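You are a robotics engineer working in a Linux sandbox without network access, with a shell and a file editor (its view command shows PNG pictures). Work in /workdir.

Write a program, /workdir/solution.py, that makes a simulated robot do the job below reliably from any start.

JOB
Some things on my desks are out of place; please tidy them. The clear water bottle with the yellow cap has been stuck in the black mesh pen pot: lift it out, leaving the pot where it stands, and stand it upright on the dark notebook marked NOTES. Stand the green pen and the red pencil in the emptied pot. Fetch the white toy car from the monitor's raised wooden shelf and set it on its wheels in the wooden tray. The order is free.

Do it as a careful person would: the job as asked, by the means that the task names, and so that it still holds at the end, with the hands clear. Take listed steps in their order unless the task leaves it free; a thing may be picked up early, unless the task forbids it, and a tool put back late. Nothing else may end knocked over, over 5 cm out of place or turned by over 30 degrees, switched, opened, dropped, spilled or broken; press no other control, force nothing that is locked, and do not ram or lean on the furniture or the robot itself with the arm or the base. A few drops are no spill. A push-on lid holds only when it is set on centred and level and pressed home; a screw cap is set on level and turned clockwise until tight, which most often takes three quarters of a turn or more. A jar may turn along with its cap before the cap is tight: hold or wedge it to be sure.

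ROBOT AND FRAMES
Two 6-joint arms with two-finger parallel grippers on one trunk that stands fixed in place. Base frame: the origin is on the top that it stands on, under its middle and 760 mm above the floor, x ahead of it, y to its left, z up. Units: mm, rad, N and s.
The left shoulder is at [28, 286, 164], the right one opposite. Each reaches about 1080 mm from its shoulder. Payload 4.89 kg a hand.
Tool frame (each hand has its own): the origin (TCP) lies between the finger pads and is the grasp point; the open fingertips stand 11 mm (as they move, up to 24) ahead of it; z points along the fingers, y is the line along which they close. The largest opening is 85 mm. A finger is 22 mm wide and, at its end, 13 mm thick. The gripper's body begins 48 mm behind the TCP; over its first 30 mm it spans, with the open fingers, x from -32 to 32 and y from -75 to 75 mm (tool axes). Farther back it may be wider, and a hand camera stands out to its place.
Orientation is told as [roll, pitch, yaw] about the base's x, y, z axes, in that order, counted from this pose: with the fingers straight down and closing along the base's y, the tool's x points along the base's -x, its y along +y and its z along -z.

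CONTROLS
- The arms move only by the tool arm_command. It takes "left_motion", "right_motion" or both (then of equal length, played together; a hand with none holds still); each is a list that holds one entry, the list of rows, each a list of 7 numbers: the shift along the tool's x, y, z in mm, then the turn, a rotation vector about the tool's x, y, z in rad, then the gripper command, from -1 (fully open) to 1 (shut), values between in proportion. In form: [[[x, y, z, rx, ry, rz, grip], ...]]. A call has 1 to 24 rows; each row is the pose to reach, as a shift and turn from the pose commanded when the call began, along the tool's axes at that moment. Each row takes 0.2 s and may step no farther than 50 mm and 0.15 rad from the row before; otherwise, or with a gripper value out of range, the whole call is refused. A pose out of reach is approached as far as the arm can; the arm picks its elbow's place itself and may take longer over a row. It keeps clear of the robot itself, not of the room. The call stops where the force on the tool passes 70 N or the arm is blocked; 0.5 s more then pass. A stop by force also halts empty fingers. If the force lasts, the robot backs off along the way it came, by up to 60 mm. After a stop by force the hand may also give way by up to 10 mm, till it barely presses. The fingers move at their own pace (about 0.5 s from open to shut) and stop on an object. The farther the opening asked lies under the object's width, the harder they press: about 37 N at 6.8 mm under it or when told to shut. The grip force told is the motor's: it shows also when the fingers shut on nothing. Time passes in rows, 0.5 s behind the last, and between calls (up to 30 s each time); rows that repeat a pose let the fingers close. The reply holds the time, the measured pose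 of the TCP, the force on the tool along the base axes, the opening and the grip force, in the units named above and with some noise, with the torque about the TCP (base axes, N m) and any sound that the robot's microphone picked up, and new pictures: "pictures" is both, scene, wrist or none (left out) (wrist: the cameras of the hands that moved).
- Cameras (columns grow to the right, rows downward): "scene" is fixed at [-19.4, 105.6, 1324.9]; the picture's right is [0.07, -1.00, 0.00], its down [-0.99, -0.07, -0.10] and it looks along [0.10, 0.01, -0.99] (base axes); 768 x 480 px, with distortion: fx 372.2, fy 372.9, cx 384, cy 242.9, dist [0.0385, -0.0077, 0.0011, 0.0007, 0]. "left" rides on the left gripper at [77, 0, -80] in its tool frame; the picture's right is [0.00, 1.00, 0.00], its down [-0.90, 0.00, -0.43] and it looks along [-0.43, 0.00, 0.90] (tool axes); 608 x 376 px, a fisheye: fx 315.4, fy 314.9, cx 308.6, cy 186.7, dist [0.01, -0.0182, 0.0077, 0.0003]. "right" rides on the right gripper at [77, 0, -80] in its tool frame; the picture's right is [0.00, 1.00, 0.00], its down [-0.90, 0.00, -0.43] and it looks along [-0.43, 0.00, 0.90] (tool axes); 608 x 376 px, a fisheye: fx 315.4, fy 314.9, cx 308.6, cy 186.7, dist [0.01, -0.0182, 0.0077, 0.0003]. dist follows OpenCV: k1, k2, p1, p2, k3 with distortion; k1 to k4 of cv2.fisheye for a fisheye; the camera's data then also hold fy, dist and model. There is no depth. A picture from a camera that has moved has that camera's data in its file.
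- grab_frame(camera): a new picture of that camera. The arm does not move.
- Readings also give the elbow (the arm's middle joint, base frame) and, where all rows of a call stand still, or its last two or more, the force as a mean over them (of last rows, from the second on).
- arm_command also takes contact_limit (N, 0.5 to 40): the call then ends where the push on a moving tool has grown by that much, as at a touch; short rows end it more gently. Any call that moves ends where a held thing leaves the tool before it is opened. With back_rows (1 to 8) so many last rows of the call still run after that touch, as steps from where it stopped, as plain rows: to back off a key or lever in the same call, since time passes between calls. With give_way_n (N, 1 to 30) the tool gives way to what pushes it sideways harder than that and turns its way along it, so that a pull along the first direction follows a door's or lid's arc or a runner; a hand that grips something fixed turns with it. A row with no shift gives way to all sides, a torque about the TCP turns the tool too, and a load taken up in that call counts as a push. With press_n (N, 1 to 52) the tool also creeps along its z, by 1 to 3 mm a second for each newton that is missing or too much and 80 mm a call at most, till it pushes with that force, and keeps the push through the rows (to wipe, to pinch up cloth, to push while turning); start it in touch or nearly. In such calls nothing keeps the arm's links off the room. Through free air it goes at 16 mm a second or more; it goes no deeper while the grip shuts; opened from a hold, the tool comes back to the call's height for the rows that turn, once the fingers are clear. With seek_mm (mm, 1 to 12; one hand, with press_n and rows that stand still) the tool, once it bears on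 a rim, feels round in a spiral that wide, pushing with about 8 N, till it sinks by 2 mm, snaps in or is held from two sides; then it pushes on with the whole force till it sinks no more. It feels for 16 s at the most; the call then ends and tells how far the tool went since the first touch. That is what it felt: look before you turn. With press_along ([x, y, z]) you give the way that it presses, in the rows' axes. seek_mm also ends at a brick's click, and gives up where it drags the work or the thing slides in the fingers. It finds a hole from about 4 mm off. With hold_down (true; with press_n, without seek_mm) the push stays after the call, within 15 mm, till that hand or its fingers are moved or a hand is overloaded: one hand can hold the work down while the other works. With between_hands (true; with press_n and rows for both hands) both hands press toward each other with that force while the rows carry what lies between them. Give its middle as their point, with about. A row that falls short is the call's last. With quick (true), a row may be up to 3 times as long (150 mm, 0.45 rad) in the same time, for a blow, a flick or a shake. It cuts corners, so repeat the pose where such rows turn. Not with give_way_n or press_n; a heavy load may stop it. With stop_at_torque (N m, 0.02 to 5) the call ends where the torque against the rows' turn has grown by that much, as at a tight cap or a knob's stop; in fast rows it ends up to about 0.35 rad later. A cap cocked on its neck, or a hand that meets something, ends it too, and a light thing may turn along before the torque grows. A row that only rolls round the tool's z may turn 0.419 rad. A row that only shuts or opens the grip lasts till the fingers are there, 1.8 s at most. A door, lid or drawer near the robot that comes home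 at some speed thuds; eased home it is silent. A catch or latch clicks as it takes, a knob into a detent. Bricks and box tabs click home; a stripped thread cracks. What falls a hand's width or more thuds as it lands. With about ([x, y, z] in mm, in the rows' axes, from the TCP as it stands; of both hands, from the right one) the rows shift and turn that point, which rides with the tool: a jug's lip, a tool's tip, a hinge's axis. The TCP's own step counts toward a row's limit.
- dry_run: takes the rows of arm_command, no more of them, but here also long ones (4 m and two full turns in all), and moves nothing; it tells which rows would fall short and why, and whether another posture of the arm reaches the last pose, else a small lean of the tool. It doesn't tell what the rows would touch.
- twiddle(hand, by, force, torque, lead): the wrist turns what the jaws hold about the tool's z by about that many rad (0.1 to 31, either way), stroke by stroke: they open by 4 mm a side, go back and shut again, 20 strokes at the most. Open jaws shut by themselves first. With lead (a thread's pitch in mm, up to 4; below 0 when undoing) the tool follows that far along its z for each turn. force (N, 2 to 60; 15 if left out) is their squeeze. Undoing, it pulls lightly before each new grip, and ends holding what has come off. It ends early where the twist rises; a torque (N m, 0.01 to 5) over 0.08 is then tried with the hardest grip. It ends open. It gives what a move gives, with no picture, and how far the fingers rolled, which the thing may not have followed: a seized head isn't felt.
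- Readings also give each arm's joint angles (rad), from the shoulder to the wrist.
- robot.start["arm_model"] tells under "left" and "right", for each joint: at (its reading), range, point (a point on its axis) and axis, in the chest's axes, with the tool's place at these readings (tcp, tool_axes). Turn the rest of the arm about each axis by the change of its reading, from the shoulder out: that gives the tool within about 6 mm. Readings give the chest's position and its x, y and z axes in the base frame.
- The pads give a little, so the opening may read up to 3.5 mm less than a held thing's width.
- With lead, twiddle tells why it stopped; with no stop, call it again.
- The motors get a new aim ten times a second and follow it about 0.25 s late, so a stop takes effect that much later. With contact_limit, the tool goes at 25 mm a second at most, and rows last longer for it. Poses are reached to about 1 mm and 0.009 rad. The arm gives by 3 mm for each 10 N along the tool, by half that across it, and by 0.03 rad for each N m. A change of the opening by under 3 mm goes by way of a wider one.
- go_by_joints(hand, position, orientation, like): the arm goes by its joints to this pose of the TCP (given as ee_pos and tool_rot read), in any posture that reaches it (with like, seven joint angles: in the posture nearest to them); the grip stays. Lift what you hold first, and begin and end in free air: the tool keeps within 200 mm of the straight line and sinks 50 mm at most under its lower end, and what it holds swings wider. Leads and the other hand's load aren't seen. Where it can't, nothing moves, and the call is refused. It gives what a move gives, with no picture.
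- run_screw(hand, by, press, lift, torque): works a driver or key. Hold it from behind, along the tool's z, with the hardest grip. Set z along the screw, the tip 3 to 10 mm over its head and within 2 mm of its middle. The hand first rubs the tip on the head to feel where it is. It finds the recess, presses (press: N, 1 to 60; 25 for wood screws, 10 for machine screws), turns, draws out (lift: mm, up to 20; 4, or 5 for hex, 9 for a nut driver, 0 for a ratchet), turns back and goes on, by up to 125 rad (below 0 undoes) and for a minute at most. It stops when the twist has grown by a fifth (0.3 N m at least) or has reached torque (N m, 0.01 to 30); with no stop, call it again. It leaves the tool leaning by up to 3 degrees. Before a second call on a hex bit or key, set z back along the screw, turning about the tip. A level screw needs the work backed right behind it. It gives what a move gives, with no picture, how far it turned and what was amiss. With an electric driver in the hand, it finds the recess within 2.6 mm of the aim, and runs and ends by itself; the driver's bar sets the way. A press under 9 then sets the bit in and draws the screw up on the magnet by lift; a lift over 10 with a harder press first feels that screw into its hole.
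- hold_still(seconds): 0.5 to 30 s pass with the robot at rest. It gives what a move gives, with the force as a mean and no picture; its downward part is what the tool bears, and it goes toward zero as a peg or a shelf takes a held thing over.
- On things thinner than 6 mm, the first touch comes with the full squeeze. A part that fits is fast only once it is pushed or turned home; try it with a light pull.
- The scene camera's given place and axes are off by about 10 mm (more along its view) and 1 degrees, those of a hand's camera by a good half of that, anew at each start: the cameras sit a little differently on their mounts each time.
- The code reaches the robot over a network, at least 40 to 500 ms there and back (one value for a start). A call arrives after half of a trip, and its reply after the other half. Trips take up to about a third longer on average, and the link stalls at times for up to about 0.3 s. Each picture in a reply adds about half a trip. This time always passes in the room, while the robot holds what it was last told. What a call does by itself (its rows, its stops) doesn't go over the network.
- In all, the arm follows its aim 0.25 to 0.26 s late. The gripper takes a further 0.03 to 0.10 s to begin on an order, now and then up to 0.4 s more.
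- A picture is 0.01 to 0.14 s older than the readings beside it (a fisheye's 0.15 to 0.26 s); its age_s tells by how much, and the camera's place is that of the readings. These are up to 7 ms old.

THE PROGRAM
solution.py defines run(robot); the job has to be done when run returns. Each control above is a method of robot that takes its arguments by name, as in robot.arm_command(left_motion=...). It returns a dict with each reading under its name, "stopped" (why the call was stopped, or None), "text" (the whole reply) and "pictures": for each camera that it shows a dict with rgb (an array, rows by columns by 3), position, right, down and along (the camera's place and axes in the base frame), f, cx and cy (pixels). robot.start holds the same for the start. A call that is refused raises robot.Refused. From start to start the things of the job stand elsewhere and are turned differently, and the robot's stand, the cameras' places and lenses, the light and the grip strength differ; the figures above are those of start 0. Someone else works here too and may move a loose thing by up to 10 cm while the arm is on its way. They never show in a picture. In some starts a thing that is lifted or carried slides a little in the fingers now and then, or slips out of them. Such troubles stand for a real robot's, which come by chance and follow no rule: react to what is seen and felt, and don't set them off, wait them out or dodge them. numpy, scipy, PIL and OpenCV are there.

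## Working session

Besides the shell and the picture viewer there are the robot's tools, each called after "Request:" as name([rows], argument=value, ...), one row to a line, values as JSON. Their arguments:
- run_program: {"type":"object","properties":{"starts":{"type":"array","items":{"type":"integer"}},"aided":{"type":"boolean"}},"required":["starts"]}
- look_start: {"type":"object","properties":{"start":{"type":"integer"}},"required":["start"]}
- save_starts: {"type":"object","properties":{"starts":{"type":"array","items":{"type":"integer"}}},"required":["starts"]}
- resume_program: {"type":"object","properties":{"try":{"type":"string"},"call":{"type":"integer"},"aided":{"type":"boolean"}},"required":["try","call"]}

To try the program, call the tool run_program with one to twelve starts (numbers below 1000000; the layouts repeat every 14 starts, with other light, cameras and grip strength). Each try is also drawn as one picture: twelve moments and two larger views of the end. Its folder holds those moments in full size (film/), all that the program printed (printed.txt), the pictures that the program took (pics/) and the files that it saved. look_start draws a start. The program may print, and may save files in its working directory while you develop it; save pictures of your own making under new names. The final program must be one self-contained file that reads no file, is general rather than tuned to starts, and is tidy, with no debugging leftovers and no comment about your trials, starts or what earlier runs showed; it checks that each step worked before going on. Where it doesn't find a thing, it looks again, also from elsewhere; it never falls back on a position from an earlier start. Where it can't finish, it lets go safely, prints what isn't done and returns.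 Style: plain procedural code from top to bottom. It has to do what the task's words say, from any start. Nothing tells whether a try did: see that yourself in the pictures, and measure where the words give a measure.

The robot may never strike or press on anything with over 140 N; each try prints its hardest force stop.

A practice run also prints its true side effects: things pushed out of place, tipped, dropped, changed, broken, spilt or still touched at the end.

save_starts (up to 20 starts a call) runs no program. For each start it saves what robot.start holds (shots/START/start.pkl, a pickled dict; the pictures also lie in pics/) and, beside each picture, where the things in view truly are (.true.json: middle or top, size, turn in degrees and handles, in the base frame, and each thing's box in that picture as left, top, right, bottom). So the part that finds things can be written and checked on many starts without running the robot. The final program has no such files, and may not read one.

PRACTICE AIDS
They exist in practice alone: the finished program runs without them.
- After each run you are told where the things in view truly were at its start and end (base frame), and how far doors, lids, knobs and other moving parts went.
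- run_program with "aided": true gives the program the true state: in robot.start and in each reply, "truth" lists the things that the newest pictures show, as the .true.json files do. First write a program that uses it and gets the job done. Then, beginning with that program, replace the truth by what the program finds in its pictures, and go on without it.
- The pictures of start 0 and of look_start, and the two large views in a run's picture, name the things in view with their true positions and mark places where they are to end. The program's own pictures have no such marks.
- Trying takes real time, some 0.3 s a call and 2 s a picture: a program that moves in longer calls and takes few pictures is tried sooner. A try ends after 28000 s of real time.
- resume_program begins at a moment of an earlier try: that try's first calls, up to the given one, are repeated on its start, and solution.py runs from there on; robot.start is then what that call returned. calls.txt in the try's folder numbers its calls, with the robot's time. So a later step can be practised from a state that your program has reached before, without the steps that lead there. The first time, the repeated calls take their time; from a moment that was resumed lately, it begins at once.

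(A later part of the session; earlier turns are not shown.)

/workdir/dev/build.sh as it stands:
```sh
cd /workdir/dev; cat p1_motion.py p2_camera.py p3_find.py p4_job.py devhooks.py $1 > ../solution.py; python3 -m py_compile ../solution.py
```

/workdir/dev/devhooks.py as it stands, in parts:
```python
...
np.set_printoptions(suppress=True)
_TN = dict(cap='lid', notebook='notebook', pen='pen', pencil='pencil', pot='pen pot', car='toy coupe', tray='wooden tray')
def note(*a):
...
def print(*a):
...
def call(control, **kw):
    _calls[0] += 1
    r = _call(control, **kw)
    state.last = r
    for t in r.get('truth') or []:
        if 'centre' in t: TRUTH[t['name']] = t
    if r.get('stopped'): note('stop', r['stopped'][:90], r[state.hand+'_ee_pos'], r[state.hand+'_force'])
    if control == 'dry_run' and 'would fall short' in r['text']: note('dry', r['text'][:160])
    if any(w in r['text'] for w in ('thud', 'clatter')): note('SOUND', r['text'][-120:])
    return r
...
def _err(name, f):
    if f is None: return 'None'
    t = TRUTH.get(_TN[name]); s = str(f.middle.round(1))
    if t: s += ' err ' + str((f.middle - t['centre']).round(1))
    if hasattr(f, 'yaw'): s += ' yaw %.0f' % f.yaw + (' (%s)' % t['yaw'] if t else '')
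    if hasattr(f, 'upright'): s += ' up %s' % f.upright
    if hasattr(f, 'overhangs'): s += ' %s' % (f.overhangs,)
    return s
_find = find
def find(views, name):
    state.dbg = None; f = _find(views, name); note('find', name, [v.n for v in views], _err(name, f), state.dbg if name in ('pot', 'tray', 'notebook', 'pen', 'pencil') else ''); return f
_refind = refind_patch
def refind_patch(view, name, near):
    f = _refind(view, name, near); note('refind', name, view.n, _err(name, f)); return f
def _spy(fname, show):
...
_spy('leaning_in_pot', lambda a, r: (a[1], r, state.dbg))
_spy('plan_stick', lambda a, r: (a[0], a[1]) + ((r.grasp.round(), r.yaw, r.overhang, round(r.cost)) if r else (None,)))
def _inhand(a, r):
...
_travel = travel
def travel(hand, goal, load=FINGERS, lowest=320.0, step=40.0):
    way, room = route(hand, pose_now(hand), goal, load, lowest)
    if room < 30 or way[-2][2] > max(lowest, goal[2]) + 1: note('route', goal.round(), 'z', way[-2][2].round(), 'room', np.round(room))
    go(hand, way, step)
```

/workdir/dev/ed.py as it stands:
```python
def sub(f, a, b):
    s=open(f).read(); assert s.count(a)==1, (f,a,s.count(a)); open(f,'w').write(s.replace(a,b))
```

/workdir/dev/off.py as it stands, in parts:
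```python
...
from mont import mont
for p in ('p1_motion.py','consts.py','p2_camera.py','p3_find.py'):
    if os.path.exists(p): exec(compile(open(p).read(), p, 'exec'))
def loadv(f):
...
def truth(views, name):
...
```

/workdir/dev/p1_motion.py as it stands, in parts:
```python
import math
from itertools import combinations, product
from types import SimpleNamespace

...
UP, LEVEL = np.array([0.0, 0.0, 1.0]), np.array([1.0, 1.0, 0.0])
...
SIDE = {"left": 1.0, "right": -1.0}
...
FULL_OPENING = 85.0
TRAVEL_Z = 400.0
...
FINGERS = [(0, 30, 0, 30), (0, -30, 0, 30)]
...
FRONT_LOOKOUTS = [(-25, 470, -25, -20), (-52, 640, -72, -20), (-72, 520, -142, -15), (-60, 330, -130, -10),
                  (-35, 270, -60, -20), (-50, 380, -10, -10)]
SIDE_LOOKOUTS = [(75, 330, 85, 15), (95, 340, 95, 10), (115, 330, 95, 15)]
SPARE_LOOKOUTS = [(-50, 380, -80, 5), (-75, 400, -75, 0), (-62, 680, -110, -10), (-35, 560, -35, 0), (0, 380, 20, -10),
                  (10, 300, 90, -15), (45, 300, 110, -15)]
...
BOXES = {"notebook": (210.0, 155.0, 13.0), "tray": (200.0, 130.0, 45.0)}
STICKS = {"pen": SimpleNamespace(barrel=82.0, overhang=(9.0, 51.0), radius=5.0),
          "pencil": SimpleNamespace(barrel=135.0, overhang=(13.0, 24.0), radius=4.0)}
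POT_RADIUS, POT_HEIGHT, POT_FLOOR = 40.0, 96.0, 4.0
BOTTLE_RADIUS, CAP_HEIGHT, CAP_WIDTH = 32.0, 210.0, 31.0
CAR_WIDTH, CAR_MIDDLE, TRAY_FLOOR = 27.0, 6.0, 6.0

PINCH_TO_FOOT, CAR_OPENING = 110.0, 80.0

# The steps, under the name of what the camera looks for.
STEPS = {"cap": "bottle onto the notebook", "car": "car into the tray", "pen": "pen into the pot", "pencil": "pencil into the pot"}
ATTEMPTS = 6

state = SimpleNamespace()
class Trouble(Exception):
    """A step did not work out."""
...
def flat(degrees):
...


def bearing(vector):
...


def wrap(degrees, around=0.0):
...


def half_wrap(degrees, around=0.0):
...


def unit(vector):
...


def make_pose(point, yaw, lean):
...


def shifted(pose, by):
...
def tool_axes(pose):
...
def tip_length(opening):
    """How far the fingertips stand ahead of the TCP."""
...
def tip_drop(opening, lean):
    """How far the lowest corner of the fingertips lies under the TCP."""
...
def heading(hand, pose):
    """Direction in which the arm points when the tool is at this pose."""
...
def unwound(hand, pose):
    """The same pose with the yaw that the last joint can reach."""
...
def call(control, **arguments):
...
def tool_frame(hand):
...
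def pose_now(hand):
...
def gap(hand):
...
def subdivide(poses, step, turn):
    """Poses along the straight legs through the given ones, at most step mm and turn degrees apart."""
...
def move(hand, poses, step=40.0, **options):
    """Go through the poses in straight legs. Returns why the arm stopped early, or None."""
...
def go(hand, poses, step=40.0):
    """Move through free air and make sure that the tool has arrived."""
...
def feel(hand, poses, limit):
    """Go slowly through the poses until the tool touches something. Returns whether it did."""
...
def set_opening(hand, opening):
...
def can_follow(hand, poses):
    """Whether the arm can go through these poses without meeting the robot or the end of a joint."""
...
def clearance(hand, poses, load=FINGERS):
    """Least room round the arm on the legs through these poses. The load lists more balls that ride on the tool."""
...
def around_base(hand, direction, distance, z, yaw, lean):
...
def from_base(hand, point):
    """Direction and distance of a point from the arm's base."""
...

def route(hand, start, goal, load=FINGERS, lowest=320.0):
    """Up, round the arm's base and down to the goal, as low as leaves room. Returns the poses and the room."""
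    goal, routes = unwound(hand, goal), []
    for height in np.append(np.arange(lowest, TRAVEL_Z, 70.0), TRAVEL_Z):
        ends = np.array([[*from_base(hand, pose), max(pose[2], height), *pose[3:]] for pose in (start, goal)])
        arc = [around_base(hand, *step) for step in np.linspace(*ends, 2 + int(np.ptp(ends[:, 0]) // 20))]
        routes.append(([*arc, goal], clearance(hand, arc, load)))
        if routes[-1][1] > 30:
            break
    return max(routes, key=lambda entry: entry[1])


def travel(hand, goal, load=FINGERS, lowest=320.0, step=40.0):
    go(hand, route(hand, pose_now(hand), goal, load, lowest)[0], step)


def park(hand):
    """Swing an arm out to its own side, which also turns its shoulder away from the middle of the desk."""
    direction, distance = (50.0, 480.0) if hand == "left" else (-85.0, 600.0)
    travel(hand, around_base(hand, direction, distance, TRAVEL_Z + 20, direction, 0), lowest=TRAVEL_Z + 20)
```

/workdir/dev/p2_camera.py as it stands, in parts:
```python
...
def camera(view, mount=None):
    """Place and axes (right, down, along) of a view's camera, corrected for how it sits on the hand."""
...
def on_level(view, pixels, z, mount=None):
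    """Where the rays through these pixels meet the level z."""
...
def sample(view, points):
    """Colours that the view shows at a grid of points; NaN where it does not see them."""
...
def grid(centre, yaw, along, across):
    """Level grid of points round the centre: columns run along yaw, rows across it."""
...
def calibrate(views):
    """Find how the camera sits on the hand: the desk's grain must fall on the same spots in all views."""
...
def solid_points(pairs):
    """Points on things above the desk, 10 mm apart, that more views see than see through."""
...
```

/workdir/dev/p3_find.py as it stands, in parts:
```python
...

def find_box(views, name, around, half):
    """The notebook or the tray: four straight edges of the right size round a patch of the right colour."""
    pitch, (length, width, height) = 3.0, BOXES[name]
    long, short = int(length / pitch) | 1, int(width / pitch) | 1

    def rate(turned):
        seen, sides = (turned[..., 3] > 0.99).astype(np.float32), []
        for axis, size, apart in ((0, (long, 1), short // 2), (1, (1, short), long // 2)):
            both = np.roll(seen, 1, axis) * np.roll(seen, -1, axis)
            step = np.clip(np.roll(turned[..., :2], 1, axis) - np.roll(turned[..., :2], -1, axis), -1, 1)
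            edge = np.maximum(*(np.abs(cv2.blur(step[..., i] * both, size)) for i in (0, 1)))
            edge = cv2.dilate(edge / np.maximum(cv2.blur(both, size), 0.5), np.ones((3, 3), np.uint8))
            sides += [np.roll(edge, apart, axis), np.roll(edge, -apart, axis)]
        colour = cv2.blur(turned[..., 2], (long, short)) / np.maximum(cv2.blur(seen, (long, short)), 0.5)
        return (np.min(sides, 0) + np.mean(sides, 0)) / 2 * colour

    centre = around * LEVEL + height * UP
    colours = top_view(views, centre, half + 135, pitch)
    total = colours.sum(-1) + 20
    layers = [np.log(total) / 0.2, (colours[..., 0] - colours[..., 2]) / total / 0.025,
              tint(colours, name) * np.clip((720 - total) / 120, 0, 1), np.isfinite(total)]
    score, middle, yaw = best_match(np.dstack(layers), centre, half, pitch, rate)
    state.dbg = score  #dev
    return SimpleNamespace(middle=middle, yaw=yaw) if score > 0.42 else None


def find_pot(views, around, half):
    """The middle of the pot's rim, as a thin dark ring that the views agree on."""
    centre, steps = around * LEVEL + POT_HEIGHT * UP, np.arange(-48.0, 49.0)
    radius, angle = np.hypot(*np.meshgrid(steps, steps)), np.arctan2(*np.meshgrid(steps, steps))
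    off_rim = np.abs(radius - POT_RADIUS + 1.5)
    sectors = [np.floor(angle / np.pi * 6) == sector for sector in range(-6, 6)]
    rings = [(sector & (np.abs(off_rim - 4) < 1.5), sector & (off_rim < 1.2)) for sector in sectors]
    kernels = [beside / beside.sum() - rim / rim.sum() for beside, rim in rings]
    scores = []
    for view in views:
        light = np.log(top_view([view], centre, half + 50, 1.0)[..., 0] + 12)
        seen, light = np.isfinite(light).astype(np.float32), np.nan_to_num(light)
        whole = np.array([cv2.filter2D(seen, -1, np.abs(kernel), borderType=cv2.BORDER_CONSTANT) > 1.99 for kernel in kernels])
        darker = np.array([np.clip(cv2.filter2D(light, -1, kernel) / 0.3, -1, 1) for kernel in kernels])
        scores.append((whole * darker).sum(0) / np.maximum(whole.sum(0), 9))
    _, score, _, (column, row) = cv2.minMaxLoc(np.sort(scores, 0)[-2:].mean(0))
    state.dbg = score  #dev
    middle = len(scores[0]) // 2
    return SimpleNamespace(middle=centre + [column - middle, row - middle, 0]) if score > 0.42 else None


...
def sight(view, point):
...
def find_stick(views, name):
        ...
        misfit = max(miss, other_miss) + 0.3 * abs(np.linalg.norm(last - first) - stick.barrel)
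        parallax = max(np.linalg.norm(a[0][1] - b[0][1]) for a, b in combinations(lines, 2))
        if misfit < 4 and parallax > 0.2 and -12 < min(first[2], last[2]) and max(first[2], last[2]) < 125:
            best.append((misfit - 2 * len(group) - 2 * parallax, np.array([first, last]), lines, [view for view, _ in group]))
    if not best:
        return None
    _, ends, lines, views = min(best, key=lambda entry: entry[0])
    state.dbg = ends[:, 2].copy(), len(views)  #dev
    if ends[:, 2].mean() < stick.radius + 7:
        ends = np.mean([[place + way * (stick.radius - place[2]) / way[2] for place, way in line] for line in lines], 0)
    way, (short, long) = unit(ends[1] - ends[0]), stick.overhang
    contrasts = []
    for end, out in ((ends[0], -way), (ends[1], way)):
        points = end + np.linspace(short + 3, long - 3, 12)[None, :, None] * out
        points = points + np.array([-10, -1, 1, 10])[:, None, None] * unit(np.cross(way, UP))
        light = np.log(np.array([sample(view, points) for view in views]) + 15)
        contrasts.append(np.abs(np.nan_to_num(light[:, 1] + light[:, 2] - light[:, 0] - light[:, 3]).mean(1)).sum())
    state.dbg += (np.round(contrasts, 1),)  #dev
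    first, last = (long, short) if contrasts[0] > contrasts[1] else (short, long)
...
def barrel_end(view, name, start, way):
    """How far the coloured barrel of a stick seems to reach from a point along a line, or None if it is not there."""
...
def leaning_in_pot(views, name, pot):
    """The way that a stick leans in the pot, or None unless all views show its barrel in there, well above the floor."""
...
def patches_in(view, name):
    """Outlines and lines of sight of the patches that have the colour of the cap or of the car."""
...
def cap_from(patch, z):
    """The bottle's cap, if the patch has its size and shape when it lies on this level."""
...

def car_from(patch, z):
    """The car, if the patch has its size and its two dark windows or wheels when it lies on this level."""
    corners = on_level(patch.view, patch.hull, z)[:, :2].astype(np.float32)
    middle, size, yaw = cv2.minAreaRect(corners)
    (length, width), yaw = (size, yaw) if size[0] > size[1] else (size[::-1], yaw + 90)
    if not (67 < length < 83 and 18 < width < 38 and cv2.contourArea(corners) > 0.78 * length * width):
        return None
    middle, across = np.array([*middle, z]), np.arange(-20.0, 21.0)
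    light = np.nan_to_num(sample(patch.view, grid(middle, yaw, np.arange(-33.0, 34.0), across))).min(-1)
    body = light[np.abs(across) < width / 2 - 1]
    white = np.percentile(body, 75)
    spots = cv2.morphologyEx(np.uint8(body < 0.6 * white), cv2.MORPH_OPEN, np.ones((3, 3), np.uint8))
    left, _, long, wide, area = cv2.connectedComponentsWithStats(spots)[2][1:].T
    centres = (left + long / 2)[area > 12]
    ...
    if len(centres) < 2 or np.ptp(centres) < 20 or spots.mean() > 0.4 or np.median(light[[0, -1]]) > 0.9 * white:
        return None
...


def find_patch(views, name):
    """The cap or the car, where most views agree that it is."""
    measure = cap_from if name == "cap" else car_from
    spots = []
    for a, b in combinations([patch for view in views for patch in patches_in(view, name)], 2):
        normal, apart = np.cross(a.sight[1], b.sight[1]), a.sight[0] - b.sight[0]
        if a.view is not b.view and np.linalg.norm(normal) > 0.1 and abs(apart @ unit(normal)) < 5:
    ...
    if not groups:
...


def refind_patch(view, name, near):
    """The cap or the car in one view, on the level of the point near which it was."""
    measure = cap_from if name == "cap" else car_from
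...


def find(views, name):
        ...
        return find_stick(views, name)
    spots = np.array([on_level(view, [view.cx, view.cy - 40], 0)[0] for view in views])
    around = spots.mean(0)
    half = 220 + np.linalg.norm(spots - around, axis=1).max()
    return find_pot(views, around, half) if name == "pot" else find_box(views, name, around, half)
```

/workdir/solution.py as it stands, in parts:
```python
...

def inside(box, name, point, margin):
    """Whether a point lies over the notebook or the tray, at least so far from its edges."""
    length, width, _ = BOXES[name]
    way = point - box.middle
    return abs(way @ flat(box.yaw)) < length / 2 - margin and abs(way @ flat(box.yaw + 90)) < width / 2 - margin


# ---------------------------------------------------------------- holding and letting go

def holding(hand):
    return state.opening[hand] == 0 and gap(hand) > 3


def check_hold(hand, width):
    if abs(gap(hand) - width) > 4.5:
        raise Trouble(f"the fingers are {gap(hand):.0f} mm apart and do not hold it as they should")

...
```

View /workdir/dev/v.png

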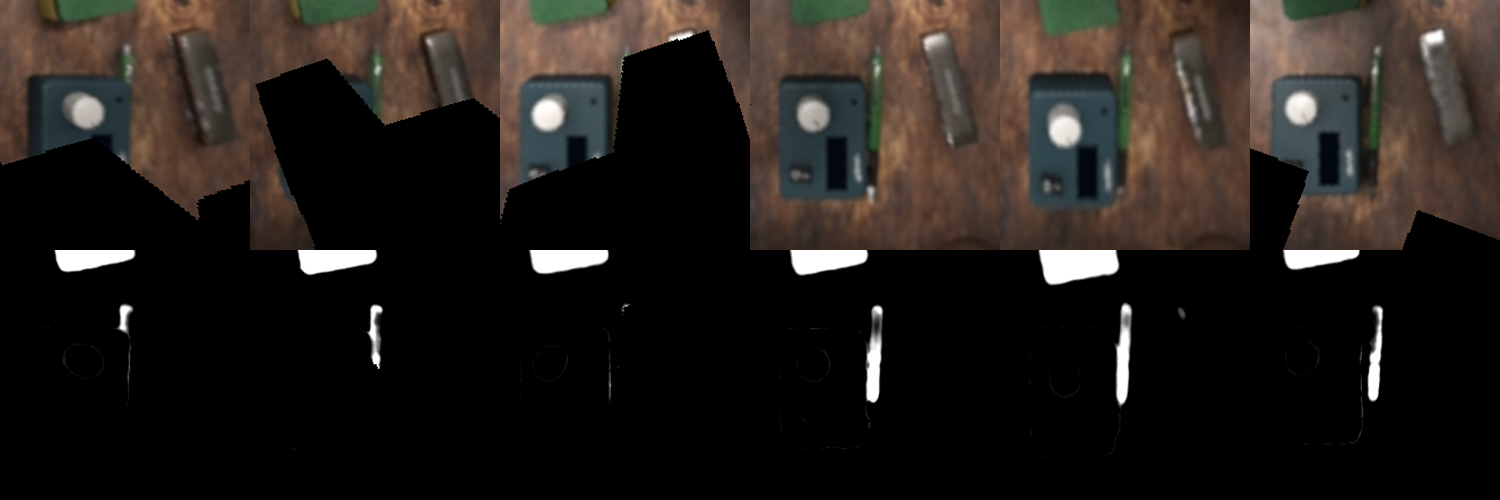

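```bash
cd /workdir/dev; cp p*.py bak/; python3 - <<'EOF'
from ed import sub
f='p1_motion.py'
s=open(f).read()
a=s.index('def route('); b=s.index('def park(')
s=s[:a]+'''def route(hand, start, goal, load=FINGERS, lowest=320.0):
    """Up, round the arm's base and down to the goal, as direct and low as leaves room. Returns the poses and the room."""
    goal, best = unwound(hand, goal), None
    for reach, height in product((math.inf, 400.0, 300.0), [*np.arange(lowest, TRAVEL_Z, 70.0), TRAVEL_Z]):
        ends = np.array([[*from_base(hand, pose), max(pose[2], height), *pose[3:]] for pose in (start, goal)])
        steps = np.linspace(*ends, 2 + int(np.ptp(ends[:, 0]) // 20))
        if reach < ends[:, 1].max():
            steps[:, 1] = np.minimum(steps[:, 1], reach)
            steps = [ends[0], *steps, ends[1]]
        arc = [around_base(hand, *step) for step in steps]
        room = clearance(hand, arc, load)
        if best is None or room > best[1] + 3:
            best = [*arc, goal], room
        if room > 25:
            break
    return best


def travel(hand, goal, load=FINGERS, lowest=320.0, step=40.0):
    poses, room = route(hand, pose_now(hand), goal, load, lowest)
    if room < min(0, clearance(hand, poses[:1], load)):
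        raise Trouble(f"there is no room for the {hand} arm on its way")
    go(hand, poses, step)


'''+s[b:]
open(f,'w').write(s)
sub(f,"SIDE_LOOKOUTS = [(75, 330, 85, 15), (95, 340, 95, 10), (115, 330, 95, 15)]","SIDE_LOOKOUTS = [(75, 330, 85, 15), (95, 340, 95, 10), (105, 370, 105, 15), (115, 330, 95, 15)]")
sub(f,'''CAR_WIDTH, CAR_MIDDLE, TRAY_FLOOR = 27.0, 6.0, 6.0

PINCH_TO_FOOT, CAR_OPENING = 110.0, 80.0
''','''CAR_LENGTH, CAR_WIDTH, CAR_HEIGHT = 74.0, 27.0, 20.0
FLOORS = {"notebook": 13.0, "tray": 6.0}

# A stick is pinched this far from the end that goes into the pot. The car rolls over as the lean changes.
PINCH_TO_FOOT, STICK_OPENING, ROLL_LEANS = 110.0, 28.0, (-50.0, 35.0)
''')
sub(f,"ATTEMPTS = 6","ATTEMPTS = 10")
sub(f,"import math\n","import math\nfrom contextlib import suppress\n")

f='p3_find.py'
sub(f,'''def find_pot(views, around, half):
    """The middle of the pot's rim, as a thin dark ring that the views agree on."""
    centre, steps = around * LEVEL + POT_HEIGHT * UP, np.arange(-48.0, 49.0)
''','''def inside(box, name, point, margin):
    """Whether a point lies over the notebook or the tray, at least so far from its edges."""
    length, width, _ = BOXES[name]
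    way = point - box.middle
    return abs(way @ flat(box.yaw)) < length / 2 - margin and abs(way @ flat(box.yaw + 90)) < width / 2 - margin


def floor_under(point):
    """Height of the desk, the notebook or the tray's floor under a point."""
    return max((z for name, z in FLOORS.items() if name in state.places and inside(state.places[name], name, point, 0)), default=0.0)


def find_pot(views, half):
    """The middle of the pot's rim near its last place, as a thin dark ring that the views agree on."""
    centre, steps = state.places["pot"].middle, np.arange(-48.0, 49.0)
''')
sub(f,'''    if ends[:, 2].mean() < stick.radius + 7:
        ends = np.mean([[place + way * (stick.radius - place[2]) / way[2] for place, way in line] for line in lines], 0)
''','''    lying = floor_under(ends.mean(0)) + stick.radius
    if ends[:, 2].mean() < lying + 7:
        ends = np.mean([[place + way * (lying - place[2]) / way[2] for place, way in line] for line in lines], 0)
''')
sub(f,'''    spots = np.array([on_level(view, [view.cx, view.cy - 40], 0)[0] for view in views])
    around = spots.mean(0)
    half = 220 + np.linalg.norm(spots - around, axis=1).max()
    return find_pot(views, around, half) if name == "pot" else find_box(views, name, around, half)''','''    return find_pot(views, 110) if name == "pot" else find_box(views, name)''')
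sub(f,"def find_box(views, name, around, half):","def find_box(views, name):")
sub(f,'''    centre = around * LEVEL + height * UP
''','''    spots = np.array([on_level(view, [view.cx, view.cy - 40], height)[0] for view in views])
    centre = spots.mean(0)
    half = 220 + np.linalg.norm(spots - centre, axis=1).max()
''')
s=open(f).read()
a=s.index('def car_from('); b=s.index('def find_patch(')
s=s[:a]+'''def car_from(patch, z, marked=True):
    """The car, if the patch has its size on this level and, if asked for, the dark marks of windows or wheels."""
    corners = on_level(patch.view, patch.hull, z)[:, :2].astype(np.float32)
    middle, size, yaw = cv2.minAreaRect(corners)
    (length, width), yaw = (size, yaw) if size[0] > size[1] else (size[::-1], yaw + 90)
    # A slanting view adds the car's flank to its outline.
    longer, wider = (0.7 * CAR_HEIGHT * abs(patch.sight[1] @ flat(way) / patch.sight[1][2]) for way in (yaw, yaw + 90))
    if not (-7 < length - CAR_LENGTH < 8 + longer and 14 < width < CAR_WIDTH + 7 + wider
            and cv2.contourArea(corners) > 0.72 * length * width):
        return None
    middle, across = np.array([*middle, z]), np.arange(-25.0, 26.0)
    light = np.nan_to_num(sample(patch.view, grid(middle, yaw, np.arange(-33.0, 34.0), across))).min(-1)
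    body = light[np.abs(across) < width / 2 - 1]
    white = np.percentile(body, 75)
    spots = cv2.morphologyEx(np.uint8(body < 0.6 * white), cv2.MORPH_OPEN, np.ones((3, 3), np.uint8))
    left, _, long, wide, area = cv2.connectedComponentsWithStats(spots)[2][1:].T
    centres = (left + long / 2)[area > 12]
    state.dbg = round(length), round(width), round(spots.mean(), 2), round(np.median(body) / white, 2), round(np.median(light[[0, -1]]) / white, 2), wide[area > 12], centres  #dev
    if spots.mean() > 0.4 or np.median(light[[0, -1]]) > 0.9 * white or marked and (len(centres) < 2 or np.ptp(centres) < 20):
        return None
    return SimpleNamespace(middle=middle, yaw=yaw, upright=np.sum(wide >= 14) >= 2 or np.any(wide >= 17))


'''+s[b:]
open(f,'w').write(s)
sub(f,'''    measure = cap_from if name == "cap" else car_from
    found = [thing for thing in (measure(patch, near[2]) for patch in patches_in(view, name)) if thing]
    return min(found, key=lambda thing: np.linalg.norm(thing.middle - near), default=None)
''','''    found = [cap_from(patch, near[2]) if name == "cap" else car_from(patch, near[2], False) for patch in patches_in(view, name)]
    found = [thing for thing in found if thing and np.linalg.norm(thing.middle - near) < 13]
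    if not found:
        raise Trouble(f"the {name} is not where it was")
    return found[len(found) // 2]
''')
sub(f,'''"""The cap or the car in one view, on the level of the point near which it was."""''','''"""The cap or the car in one close view, on the level of the point at which it was."""''')
EOF
cat > p4_job.py <<'EOF'


# ---------------------------------------------------------------- looking about

def look(hand):
    call("hold_still", seconds=0.5)
    picture = call("grab_frame", camera=hand)["pictures"][hand]
    return SimpleNamespace(**picture, hand=hand, tool=tool_frame(hand), gap=gap(hand), barrels={})


def lookouts(hand, table):
    return [around_base(hand, SIDE[hand] * direction, distance, TRAVEL_Z, SIDE[hand] * yaw, lean)
            for direction, distance, yaw, lean in table]


def overhead(hand, point):
    """Poses that leave room and from which the hand's camera looks down on a point, each from another side."""
    yaw = heading(hand, make_pose(point, 0, 0))
    poses = []
    for turn, distance in ((90, 60), (-90, 60), (180, 70), (0, 70), (180, 150)):
        spot = point * LEVEL + 30 * flat(yaw) + distance * flat(yaw + turn)
        tries = (make_pose(spot + z * UP, yaw, -10) for z in (max(320, point[2] + 125), TRAVEL_Z))
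        poses += [pose for pose in tries if clearance(hand, [pose]) > 25][:1]
    return poses


def on_side_desk(hand, point):
    return SIDE[hand] * from_base(hand, point)[0] > 45


def survey(hand):
    """Look round with pairs of pictures: set the camera right, find the things and note what else stands about."""
    pairs = []
    for pose in lookouts(hand, FRONT_LOOKOUTS + (SIDE_LOOKOUTS if hand == "left" else [])):
        travel(hand, pose, lowest=TRAVEL_Z)
        first = look(hand)
        go(hand, [shifted(pose, 30 * flat(pose[3] + 90))])
        pairs.append((first, look(hand)))
    views = [first for first, _ in pairs]
    front, side = views[:len(FRONT_LOOKOUTS)], views[len(FRONT_LOOKOUTS):]
    calibrate(front)
    for name in ("cap", "notebook", "tray", "pen", "pencil", "car"):
        found = find(side if name == "car" else front, name)
        if found:
            state.places[name] = found
    known = [state.places[name].middle for name in ("cap", "pot", "car") if name in state.places]
    for (x, y), top in {(x, y): z for x, y, z in solid_points(pairs)}.items():
        spot = np.array([x, y, top])
        on_arm = from_base(hand, spot)[1] < (260 if top > 80 else 150)
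        if top > 130:
            # A tall thing may go on beyond the pictures' edges, and the monitor overhangs its shelf.
            top += 800 if on_side_desk(hand, spot) else 80
        if not on_arm and all(np.linalg.norm((spot - middle)[:2]) > POT_RADIUS + 15 for middle in known):
            state.posts.append((x, y, 5, top))


def use(hand):
    """Let this arm work and the other one wait out of its way."""
    if hand != state.hand:
        park(state.hand)
        state.hand, state.posts = hand, []
        survey(hand)


def locate(hand, name, least=2):
    """Look for a thing from above its last place, then from all round. Returns it and the views that show it."""
    last = state.places.get(name)
    tables = [FRONT_LOOKOUTS, SPARE_LOOKOUTS]
    if name == "car" and hand == "left":
        tables.insert(0 if last is None or on_side_desk(hand, last.middle) else 1, SIDE_LOOKOUTS)
    views = []
    for pose in (overhead(hand, last.middle) if last else []) + lookouts(hand, sum(tables, [])):
        try:
            travel(hand, pose)
        except Trouble:
            continue
        views = views[-5:] + [look(hand)]
        found = find(views, name) if len(views) >= least else None
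        if found:
            state.places[name] = found
            return found, views
    raise Trouble(f"the {name} is nowhere to be seen")


# ---------------------------------------------------------------- holding and letting go

def holding(hand):
    return state.opening[hand] == 0 and gap(hand) > 3


def check_hold(hand, least, most):
    if not least - 4 < gap(hand) < most + 4:
        raise Trouble(f"the fingers are {gap(hand):.0f} mm apart and do not hold it as they should")


def fingertips(opening):
    """Balls that cover the two fingertips."""
    return [(0, side * (opening / 2 + 6), tip_length(opening) - 18, 10) for side in (1, -1)]


def tried_before(grasp):
    """Whether the fingers have met something on their way down to much the same grasp."""
    return any(np.linalg.norm((grasp - pose)[:2]) < 8 and abs(half_wrap(grasp[3] - pose[3])) < 30 for pose in state.blocked)


def free_spot(hand, leans, load):
    """A pose low over the desk between the arms, where the hand and its load have room at each of these leans."""
    flat_things = [point for name in STICKS if name in state.places for point in np.linspace(*state.places[name].ends, 5)]
    choices = []
    for x, y, yaw in product(range(130, 300, 40), range(-200, 201, 40), range(0, 360, 45)):
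        poses = [unwound(hand, make_pose((x, y, 20), yaw, lean)) for lean in leans]
        if "notebook" not in state.places or not inside(state.places["notebook"], "notebook", poses[0][:3], -90):
            room = min(*(np.linalg.norm(poses[0][:3] - point) - 70 for point in flat_things),
                       *(clearance(hand, [pose], load) for pose in poses), 35)
            choices.append((0.05 * abs(poses[0][3] - heading(hand, poses[0])) + 0.01 * abs(y - 100 * SIDE[hand]) - room, poses))
    for _, poses in sorted(choices, key=lambda choice: choice[0])[:30]:
        if can_follow(hand, route(hand, pose_now(hand), poses[0], load, 110.0)[0] + poses[1:]):
            return poses[-1]
    raise Trouble("there is no free spot on the desk")


def set_down(hand, thing, goal, load):
    """Carry what the hand holds low over the desk, lower it until it rests and let go."""
    travel(hand, shifted(goal, 110 * UP), load, 110.0, 25.0)
    goal = unwound(hand, goal)
    go(hand, [shifted(goal, 65 * UP)], 20.0)
    if not feel(hand, [shifted(goal, -8 * UP)], 3.0) or pose_now(hand)[2] > goal[2] + 20:
        raise Trouble(f"the {thing} did not come to rest where it should")
    go(hand, [shifted(pose_now(hand), 1.0 * UP)])
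    set_opening(hand, gap(hand) + 28)
    state.places[thing].middle = goal[:3].copy()
    go(hand, [shifted(goal, 30 * UP), shifted(goal, 200 * UP)], 20.0)


def back_out(hand):
    """Leave the way in to the last grasp backwards, if the hand is still on it."""
    if state.way_in:
        poses = subdivide(state.way_in, 8.0, 90.0)
        distances = [np.linalg.norm((pose - pose_now(hand))[:3]) for pose in poses]
        if min(distances) < 25:
            go(hand, [shifted(pose, 5 * UP) for pose in poses[np.argmin(distances)::-3]] + state.way_in[:1], 25.0)


def rise(hand, z):
    pose = pose_now(hand)
    go(hand, [shifted(pose, max(z - pose[2], 0) * UP)], 25.0)


def recover(hand, thing):
    """Set down whatever the hand still holds where it came from, and go back up into free air."""
    for _ in range(3):
        try:
            if holding(hand) and np.linalg.norm((pose_now(hand) - state.way_in[-1])[:3]) > 5:
                back_out(hand)
                travel(hand, state.way_in[0], lowest=200.0, step=25.0)
                feel(hand, state.way_in[1:], 4.0)
            if state.opening[hand] == 0:
                state.places[thing].middle[:2] = pose_now(hand)[:2]
                set_opening(hand, gap(hand) + 25)
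            back_out(hand)
            return rise(hand, 300)
        except Trouble as trouble:
            print(f"while backing off: {trouble}")
    raise Trouble(f"the {hand} arm cannot get back into free air")


def let_go(hand):
    """Lower whatever the hand holds until it rests on something, open the fingers and draw them away."""
    if holding(hand):
        move(hand, [pose_now(hand) * [1, 1, 0, 1, 1]], 4.0, contact_limit=3.0)
        set_opening(hand, gap(hand) + 25)
        move(hand, [shifted(pose_now(hand), 100 * UP)], 4.0, contact_limit=5.0)


# ---------------------------------------------------------------- the bottle

def move_bottle():
    use("left")
    hand = state.hand
    book, _ = locate(hand, "notebook")
    cap, _ = locate(hand, "cap")
    if cap.middle[2] < CAP_HEIGHT - 25:
        raise Trouble("the bottle does not stand upright")

    # With the notebook off to one side of the hand, the hanging bottle does not hide it.
    lifted = (cap.middle[2] + POT_HEIGHT + 32) * UP
    spots = cap.middle * LEVEL + lifted, book.middle * LEVEL + lifted, book.middle + (CAP_HEIGHT + 12) * UP
    ahead = heading(hand, make_pose(cap.middle, 0, 0))
    yaws = half_wrap(bearing(book.middle - cap.middle) + 90, ahead), ahead, ahead - 60, ahead + 60
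    yaw = max(yaws, key=lambda yaw: min(clearance(hand, [make_pose(spot, yaw, 0) for spot in spots], []), 20))

    set_opening(hand, 60)
    travel(hand, make_pose(cap.middle + 55 * UP, yaw, 0))
    grasp = make_pose(refind_patch(look(hand), "cap", cap.middle).middle + 12 * UP, pose_now(hand)[3], 0)
    high = make_pose(grasp[:3] * LEVEL + lifted, grasp[3], 0)
    state.way_in = [high, shifted(grasp, 40 * UP), grasp]
    go(hand, state.way_in[1:2])
    if feel(hand, [grasp], 5.0):
        raise Trouble("something is in the way of the fingers")
    set_opening(hand, 0)
    check_hold(hand, CAP_WIDTH, CAP_WIDTH)
    state.places.setdefault("pot", SimpleNamespace(middle=grasp[:3] * LEVEL + POT_HEIGHT * UP))
    go(hand, [shifted(grasp, 16 * UP)], 8.0)
    go(hand, [high], 15.0)
    book = find([look(hand)], "notebook") or book
    check_hold(hand, CAP_WIDTH, CAP_WIDTH)

    goal = make_pose(book.middle + (CAP_HEIGHT + 12) * UP, grasp[3], 0)
    go(hand, [make_pose(goal[:3] * LEVEL + lifted, goal[3], 0), shifted(goal, 30 * UP)], 20.0)
    if not feel(hand, [shifted(goal, -12 * UP)], 3.0) or pose_now(hand)[2] > goal[2] + 20:
        raise Trouble("the bottle did not meet the notebook where it should")
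    set_opening(hand, 70)
    state.places["notebook"], cap.middle = book, goal[:3] - 12 * UP
    go(hand, [shifted(pose_now(hand), 100 * UP)], 20.0)


def bottle_stands_on_notebook():
    cap, views = locate(state.hand, "cap")
    book = find(views, "notebook") or locate(state.hand, "notebook")[0]
    return cap.middle[2] > CAP_HEIGHT - 5 and inside(book, "notebook", cap.middle, BOTTLE_RADIUS)


# ---------------------------------------------------------------- the pen and the pencil

def pinches(hand, name, stick, reaches):
    """Ways to pinch a lying stick so far from its foot, which is the end on the camera's side."""
    for end, lean, reach in product((0, 1), (-35, -25, -15), reaches):
        way = unit(stick.ends[end] - stick.ends[1 - end])
        grasp = make_pose(stick.ends[end] - reach * way, bearing(-way), lean - math.degrees(math.asin(way[2])))
        axes = tool_axes(grasp)
        grasp = unwound(hand, shifted(grasp, (0.3 - STICKS[name].radius) * UP - axes @ [-11, 0, tip_length(0)]))
        points = (np.linspace(stick.ends[end], stick.ends[1 - end], 7) - grasp[:3]) @ axes
        down = [shifted(grasp, 300 * UP), grasp]
        if clearance(hand, down, []) > 0 and not tried_before(grasp):
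            yield SimpleNamespace(grasp=grasp, lean=lean, foot=points[0], way=way @ axes, overhang=stick.overhangs[end],
                                  load=[(*point, 14) for point in points], room=clearance(hand, down, fingertips(STICK_OPENING)))


def pot_poses(hand, foot, way, yaw):
    """Poses to look at the pot, to hold a stick over it, and with the stick on its floor beside the other one."""
    pot = state.places["pot"].middle * LEVEL
    lean = 76 - math.degrees(math.atan2(way[2], way[0]))
    aside = sum(10 * flat(half_wrap(other + 90, yaw)) for other in state.leaning.values())
    spot = pot + POT_FLOOR * UP - 10 * flat(yaw) + aside
    down = unwound(hand, make_pose(spot - tool_axes(make_pose(spot, yaw, lean)) @ foot, yaw, lean))
    return [make_pose(pot + 45 * flat(yaw) + 280 * UP, down[3], -8), shifted(down, 135 * UP - 6 * flat(yaw)), down]


def plan_into_pot(hand, name, stick):
    """The best pinch with which a stick can be turned upright and lowered into the pot, or None."""
    plans = []
    for pinch, yaw in product(pinches(hand, name, stick, [PINCH_TO_FOOT]), range(-180, 180, 30)):
        poses = pot_poses(hand, pinch.foot, pinch.way, yaw)
        room = min(pinch.room + 5, clearance(hand, poses[:2], FINGERS + pinch.load), clearance(hand, poses[1:], []))
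        turning = abs(poses[2][3] - pinch.grasp[3]) + abs(poses[2][3] - heading(hand, poses[2]))
        askew = sum(abs(wrap(yaw - other)) for other in state.leaning.values())
        cost = -min(room, 50) + 0.1 * turning + 0.2 * askew + 0.5 * pinch.lean + 0.1 * pinch.overhang
        if room > 5:
            plans.append(SimpleNamespace(**vars(pinch), cost=cost, yaw=yaw, poses=poses))
    for plan in sorted(plans, key=lambda plan: plan.cost):
        there, room = route(hand, pose_now(hand), plan.grasp)
        onward, room_onward = route(hand, plan.grasp, plan.poses[0], FINGERS + plan.load, 200.0)
        if min(room, room_onward) > 0 and can_follow(hand, there + onward + plan.poses[1:]):
            return plan
    return None


def plan_into_open(hand, name, stick):
    """The pinch anywhere along a hemmed-in stick at which the fingers fit best, or None."""
    length = np.linalg.norm(stick.ends[1] - stick.ends[0])
    for plan in sorted(pinches(hand, name, stick, [18, length / 2, length - 14]), key=lambda plan: -plan.room):
        there, room = route(hand, pose_now(hand), plan.grasp)
        if room > 0 and can_follow(hand, there):
            return plan
    return None


def stick_reach(hand, name, frame, plan):
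    """Look along the planned line of the stick: the view and where its barrel seems to end, counted from the pinch."""
    view, (origin, axes) = look(hand), frame
    reach = barrel_end(view, name, origin + axes @ (plan.foot - PINCH_TO_FOOT * plan.way), axes @ plan.way)
    if reach is None:
        raise Trouble(f"the {name} is not where it should be")
    return view, reach


def hanging_stick(hand, name, plan, reach):
    """Foot and direction of the held stick in tool axes. It may have swung about the pinch, which shifts its end."""
    origin, axes = tool_frame(hand)
    view, seeming = stick_reach(hand, name, (origin, axes), plan)
    pinch, eye = plan.foot - PINCH_TO_FOOT * plan.way, axes.T @ (camera(view)[0] - origin)
    ways = Rotation.from_euler("y", np.arange(-40, 21)[:, None], degrees=True).apply(plan.way)
    way = max(ways, key=lambda way: unit(pinch + reach * way - eye) @ unit(pinch + seeming * plan.way - eye))
    if way @ plan.way < math.cos(math.radians(28)):
        raise Trouble(f"the {name} has swung too far in the fingers")
    return pinch + (reach + plan.overhang) * way, way


def hover_over_stick(hand, grasp):
    set_opening(hand, STICK_OPENING)
    travel(hand, shifted(grasp, 50 * UP))
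    state.way_in = [shifted(grasp, 200 * UP), shifted(grasp, 50 * UP), grasp]


def pinch_stick(hand, name, grasp):
    """Come down until the fingertips are at the surface and close them on the stick."""
    spare = grasp[2] - tip_drop(0, grasp[4]) - 0.3 - floor_under(grasp[:3])
    if feel(hand, [shifted(grasp, -np.clip(spare, 0, 8) * UP)], 4.0):
        if pose_now(hand)[2] > grasp[2] + 3:
            state.blocked.append(grasp)
            raise Trouble("something is in the way of the fingers")
        go(hand, [shifted(pose_now(hand), 2 * UP)])
    state.way_in[-1] = pose_now(hand)
    set_opening(hand, 0)
    check_hold(hand, 2 * STICKS[name].radius, 2 * STICKS[name].radius)


def stick_into_pot(hand, name, plan):
    grasp, width = plan.grasp, 2 * STICKS[name].radius
    hover_over_stick(hand, grasp)
    if abs(stick_reach(hand, name, (grasp[:3], tool_axes(grasp)), plan)[1] + plan.overhang - PINCH_TO_FOOT) > 18:
        raise Trouble(f"the {name} is not where it was")
    pinch_stick(hand, name, grasp)
    _, reach = stick_reach(hand, name, tool_frame(hand), plan)
    if abs(reach + plan.overhang - PINCH_TO_FOOT) > 18:
        raise Trouble(f"the {name} is not held where it should be")
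    go(hand, [shifted(grasp, 30 * UP)], 10.0)
    travel(hand, plan.poses[0], FINGERS + plan.load, 200.0, 30.0)
    state.places["pot"] = find_pot([look(hand)], 10) or state.places["pot"]

    foot, way = plan.foot, plan.way
    for aim in (0, 10, -10):
        go(hand, pot_poses(hand, foot, way, plan.yaw)[1:2], 25.0)
        foot, way = hanging_stick(hand, name, plan, reach)
        check_hold(hand, width, width)
        _, over, down = (shifted(pose, aim * flat(plan.yaw)) for pose in pot_poses(hand, foot, way, plan.yaw))
        go(hand, [over], 25.0)
        feel(hand, [shifted(down, 15 * UP), shifted(down, -8 * UP)], 2.5)
        if pose_now(hand)[2] < down[2] + 40:
            break
    else:
        raise Trouble(f"the {name} does not go into the pot")
    # The fingertips are within the rim, so they open only a little.
    set_opening(hand, gap(hand) + 7)
    state.places[name].middle = state.places["pot"].middle.copy()
    back = shifted(pose_now(hand), -60 * tool_axes(down)[:, 2])
    go(hand, [back, shifted(back, 110 * UP)], 20.0)


def stick_into_open(hand, name, plan):
    spot = free_spot(hand, [plan.lean], plan.load)
    hover_over_stick(hand, plan.grasp)
    pinch_stick(hand, name, plan.grasp)
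    go(hand, [shifted(plan.grasp, 30 * UP)], 10.0)
    set_down(hand, name, shifted(spot, (tip_drop(0, plan.lean) - spot[2]) * UP), FINGERS + plan.load)


def move_stick(name):
    """Stand a stick in the pot with either arm. Where neither has room for that, lay it out in the open first."""
    if "pot" not in state.places:
        raise Trouble("the bottle is still in the pot")
    seen = {}
    for hand in sorted(SIDE, key=lambda hand: hand != state.hand):
        use(hand)
        locate(hand, "pot")
        with suppress(Trouble):
            seen[hand], _ = locate(hand, name)
        if hand in seen:
            if abs(unit(seen[hand].ends[1] - seen[hand].ends[0])[2]) > 0.7:
                raise Trouble(f"the {name} is not lying down")
            plan = plan_into_pot(hand, name, seen[hand])
            if plan:
                return stick_into_pot(hand, name, plan)
    for hand in reversed(seen):
        use(hand)
        plan = plan_into_open(hand, name, seen[hand])
        if plan:
            return stick_into_open(hand, name, plan)
    state.blocked = []
    raise Trouble(f"neither arm can see and take the {name}")


def stick_stands_in_pot(name):
    if "pot" not in state.places:
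        return False
    pot, views = locate(state.hand, "pot", least=3)
    state.leaning[name] = leaning_in_pot(views, name, pot.middle)
    if state.leaning[name] is None:
        del state.leaning[name]
    return name in state.leaning


# ---------------------------------------------------------------- the car

def car_grasp(car, yaw, lean, opening):
    """The pose with the open fingers astride the car and their tips on the surface that it rests on."""
    floor = floor_under(car.middle)
    if car.middle[2] > floor + CAR_HEIGHT + 5:
        floor = car.middle[2] - CAR_HEIGHT / 3
    return make_pose(car.middle * LEVEL + 4 * flat(yaw) + (floor + tip_drop(opening, lean)) * UP, yaw, lean)


def reach_under_monitor(hand, car):
    """Come in low from the shelf's open side, camera on top, as square to the car as the wrist can turn."""
    out, opening = from_base(hand, car.middle)[0] + 180, 80.0
    grasp = car_grasp(car, np.clip(half_wrap(car.yaw, out - 35), out - 70, out), -42, opening)
    near = shifted(grasp, 60 * flat(grasp[3]) + 16 * UP)
    front = shifted(near, 60 * flat(out) + 10 * UP)
    way = [shifted(front, 70 * flat(out) + 60 * UP), front, near, shifted(grasp, 10 * UP), grasp]
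    return SimpleNamespace(way=way, opening=opening, widths=(CAR_HEIGHT, CAR_WIDTH), rolls=False)


def reach_from_above(hand, car):
    """Come down on the car: best across its width if it is on its wheels, and end to end if it has to be rolled."""
    plans = []
    for turn, lean in product((0, 180, 90, 270), (-25, -10, ROLL_LEANS[0])):
        opening, widths = (FULL_OPENING, (CAR_LENGTH, CAR_LENGTH)) if turn % 180 else (55.0, (CAR_HEIGHT, CAR_WIDTH))
        grasp = unwound(hand, car_grasp(car, car.yaw + turn, lean, opening))
        way = [shifted(grasp, height * UP) for height in (200, 60, 10, 0)]
        rolls = not car.upright and turn % 180 != 0 and lean == ROLL_LEANS[0]
        room = clearance(hand, way, fingertips(opening))
        # Rolling on in the same direction brings the wheels down sooner or later.
        onward = rolls and abs(wrap(grasp[3] - state.roll_yaw)) < 90
        if clearance(hand, way, []) > 0 and not tried_before(grasp):
            plans.append(SimpleNamespace(way=way, opening=opening, widths=widths, rolls=rolls,
                                         merit=min(room, 15) + (room > 0) * (10 * (turn % 180 == 0) + 30 * rolls + 20 * onward)))
    for plan in sorted(plans, key=lambda plan: -plan.merit):
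        there, room = route(hand, pose_now(hand), plan.way[0])
        if room > 0 and can_follow(hand, there + plan.way[1:]):
            return plan
    state.blocked = []
    raise Trouble("there is no room to take the car")


def take_car(hand, car, views, plan):
    """Go in with a look at each stage, feel for the surface, close the fingers and draw back."""
    set_opening(hand, plan.opening)
    travel(hand, plan.way[0])
    state.way_in = plan.way
    for pose in plan.way[1:-2]:
        views.append(look(hand))
        go(hand, [pose], 25.0)
    views.append(look(hand))
    closer = find(views, "car") or car
    if np.linalg.norm(closer.middle - car.middle) > 25:
        raise Trouble("the car is not where it was")
    shift = refind_patch(views[-1], "car", closer.middle).middle - car.middle
    state.way_in = [shifted(pose, shift if car.middle[2] > SHELF_HEIGHT else shift * LEVEL) for pose in plan.way]
    grasp = state.way_in[-1]
    if not feel(hand, [*state.way_in[-3:-1], shifted(grasp, -12 * UP)], 3.0) or pose_now(hand)[2] > grasp[2] + 9:
        state.blocked.append(grasp)
        raise Trouble("the fingertips did not meet the surface beside the car")
    # The fingertips swing forward as they close.
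    state.way_in[-1] = shifted(pose_now(hand), (tip_drop(plan.widths[1], grasp[4]) - tip_drop(plan.opening, grasp[4]) + 1.5) * UP)
    go(hand, state.way_in[-1:])
    set_opening(hand, 0)
    check_hold(hand, *plan.widths)
    go(hand, [shifted(state.way_in[-1], 6 * UP)], 4.0)
    if car.middle[2] > SHELF_HEIGHT:
        back_out(hand)
    else:
        go(hand, [shifted(state.way_in[-1], 80 * UP)], 20.0)
    check_hold(hand, *plan.widths)


def into_tray(hand, tray, plan, load):
    """The pose that sets the held car down in the middle of the tray, with the yaw that leaves most room."""
    lean = plan.way[-1][4]
    floor = tray.middle * LEVEL + (FLOORS["tray"] + tip_drop(plan.widths[1], lean) + 1) * UP

    def merit(goal):
        above = shifted(goal, 110 * UP)
        room = clearance(hand, [above, goal], fingertips(min(plan.widths[1] + 28, FULL_OPENING)))
        return min(route(hand, pose_now(hand), above, load, 110.0)[1], 25) + min(room, 10) - 0.03 * abs(goal[3] - pose_now(hand)[3])

    return max((unwound(hand, make_pose(floor, tray.yaw + turn, lean)) for turn in range(0, 360, 45)), key=merit)


def move_car():
    """Set the car in the tray. If it is not on its wheels, roll it a quarter turn on a free spot instead."""
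    use("left")
    hand, load = state.hand, FINGERS + [(0, 0, 5, 42)]
    tray, _ = locate(hand, "tray")
    car, views = locate(hand, "car")
    on_shelf = car.middle[2] > SHELF_HEIGHT
    plan = reach_under_monitor(hand, car) if on_shelf else reach_from_above(hand, car)
    take_car(hand, car, views, plan)
    lean = plan.way[-1][4]
    if on_side_desk(hand, pose_now(hand)):
        # The desks meet at the arm's base; farther out there is only the floor beneath.
        direction = from_base(hand, pose_now(hand))[0]
        steps = [(direction, 260, 110), (70, 180, 80), (45, 165, 80), (20, 180, 90)]
        go(hand, [around_base(hand, way, distance, z, way, lean) for way, distance, z in steps if way <= direction], 25.0)
    if on_shelf or car.upright:
        goal = into_tray(hand, tray, plan, load)
    else:
        spot = free_spot(hand, ROLL_LEANS, load)
        state.roll_yaw = spot[3]
        if plan.rolls:
            lean = ROLL_LEANS[1]
        goal = make_pose(spot[:3] * LEVEL + tip_drop(plan.widths[1], lean) * UP, spot[3] + plan_turn(plan), lean)
    set_down(hand, "car", goal, load)


def plan_turn(plan):
    return 0 if plan.widths[1] == CAR_LENGTH else 90


def car_stands_in_tray():
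    car, views = locate(state.hand, "car")
    if not car.upright or car.middle[2] > BOXES["tray"][2] - 15:
        return False
    return inside(find(views, "tray") or locate(state.hand, "tray")[0], "tray", car.middle, CAR_WIDTH / 2)


# ---------------------------------------------------------------- the job

def in_place(thing):
    """Whether a fresh look shows the thing where it belongs."""
    try:
        if thing in STICKS:
            return stick_stands_in_pot(thing)
        return bottle_stands_on_notebook() if thing == "cap" else car_stands_in_tray()
    except Trouble as trouble:
        print(trouble)
        return False


def attempt(thing):
    """Try once to put a thing in its place. The hand ends empty and in free air."""
    state.way_in = None
    try:
        if thing in STICKS:
            move_stick(thing)
        elif thing == "cap":
            move_bottle()
        else:
            move_car()
    except Trouble as trouble:
        print(f"{STEPS[thing]}: {trouble}")
        recover(state.hand, thing)


def run(robot):
    state.__dict__.update(robot=robot, reading=robot.start, hand="left", opening=dict.fromkeys(SIDE, FULL_OPENING),
                          mount={hand: np.zeros(6) for hand in SIDE}, posts=[], places={}, leaning={}, blocked=[], roll_yaw=0.0)
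    undone, tries = list(STEPS), dict.fromkeys(STEPS, 0)
    try:
        for hand in SIDE:
            rise(hand, TRAVEL_Z + 20)
        park("right")
        survey("left")
        while any(tries[thing] < ATTEMPTS for thing in undone):
            for thing in list(undone):
                while thing in undone and tries[thing] < ATTEMPTS:
                    tries[thing] += 1
                    attempt(thing)
                    if in_place(thing):
                        undone.remove(thing)
            # A later step may have upset an earlier one.
            undone = [thing for thing in STEPS if not in_place(thing)]
        park(state.hand)
    except Trouble as trouble:
        print(trouble)
        let_go(state.hand)
    for thing in undone:
        print("Not done:", STEPS[thing])
EOF
python3 - <<'EOF'
from ed import sub
sub('p1_motion.py','''FLOORS = {"notebook": 13.0, "tray": 6.0}
''','''FLOORS = {"notebook": 13.0, "tray": 6.0}
# Whatever rests higher than this is on the monitor's shelf.
SHELF_HEIGHT = 125.0
''')
f='p4_job.py'
sub(f,'''        if plan.rolls:
            lean = ROLL_LEANS[1]
        goal = make_pose(spot[:3] * LEVEL + tip_drop(plan.widths[1], lean) * UP, spot[3] + plan_turn(plan), lean)
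''','''        yaw, lean = spot[3] + (0 if CAR_LENGTH in plan.widths else 90), ROLL_LEANS[1] if plan.rolls else lean
        goal = make_pose(spot[:3] * LEVEL + tip_drop(plan.widths[1], lean) * UP, yaw, lean)
''')
sub(f,'''def plan_turn(plan):
    return 0 if plan.widths[1] == CAR_LENGTH else 90


''','')
f='devhooks.py'
sub(f,"_spy('plan_stick', lambda a, r: (a[0], a[1]) + ((r.grasp.round(), r.yaw, r.overhang, round(r.cost)) if r else (None,)))",
"""_spy('plan_into_pot', lambda a, r: (a[0], a[1]) + ((r.grasp.round(), r.yaw, r.overhang, round(r.cost)) if r else (None,)))
_spy('plan_into_open', lambda a, r: (a[0], a[1]) + ((r.grasp.round(), round(r.room)) if r else (None,)))
_spy('reach_from_above', lambda a, r: (r.way[-1].round(), r.opening, r.rolls, round(r.merit)))
_spy('free_spot', lambda a, r: (r.round(),))
_spy('find_pot', lambda a, r: (len(a[0]), r and r.middle.round(1), round(state.dbg, 2)))""")
sub(f,"    if room < 30 or way[-2][2] > max(lowest, goal[2]) + 1: note('route', goal.round(), 'z', way[-2][2].round(), 'room', np.round(room))\n    go(hand, way, step)","    if room < 10: note('route', goal.round(), 'z', way[-2][2].round(), 'room', np.round(room))\n    _travel(hand, goal, load, lowest, step)")
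sub(f,"""    f = _refind(view, name, near); note(""","""    note('refind?', name, view.n, near.round(1)); f = _refind(view, name, near); note(""")
sub(f,"    state.dbg = None; f = _find(views, name); note('find', name, [v.n for v in views], _err(name, f), state.dbg if name in ('pot', 'tray', 'notebook', 'pen', 'pencil') else ''); return f",
"    state.dbg = None; f = _find(views, name); note('find', name, '%d-%d' % (views[0].n, views[-1].n) if views else '', _err(name, f), np.round(state.dbg, 2) if name in ('tray', 'notebook') else ''); return f")
sub(f,"    if hasattr(f, 'upright'): s += ' up %s' % f.upright","    if hasattr(f, 'upright'): s += ' up %s (tilt %s)' % (f.upright, t and t['tilt'])")
sub(f,"note('SOUND', r['text'][-120:])","note('SOUND thud')")
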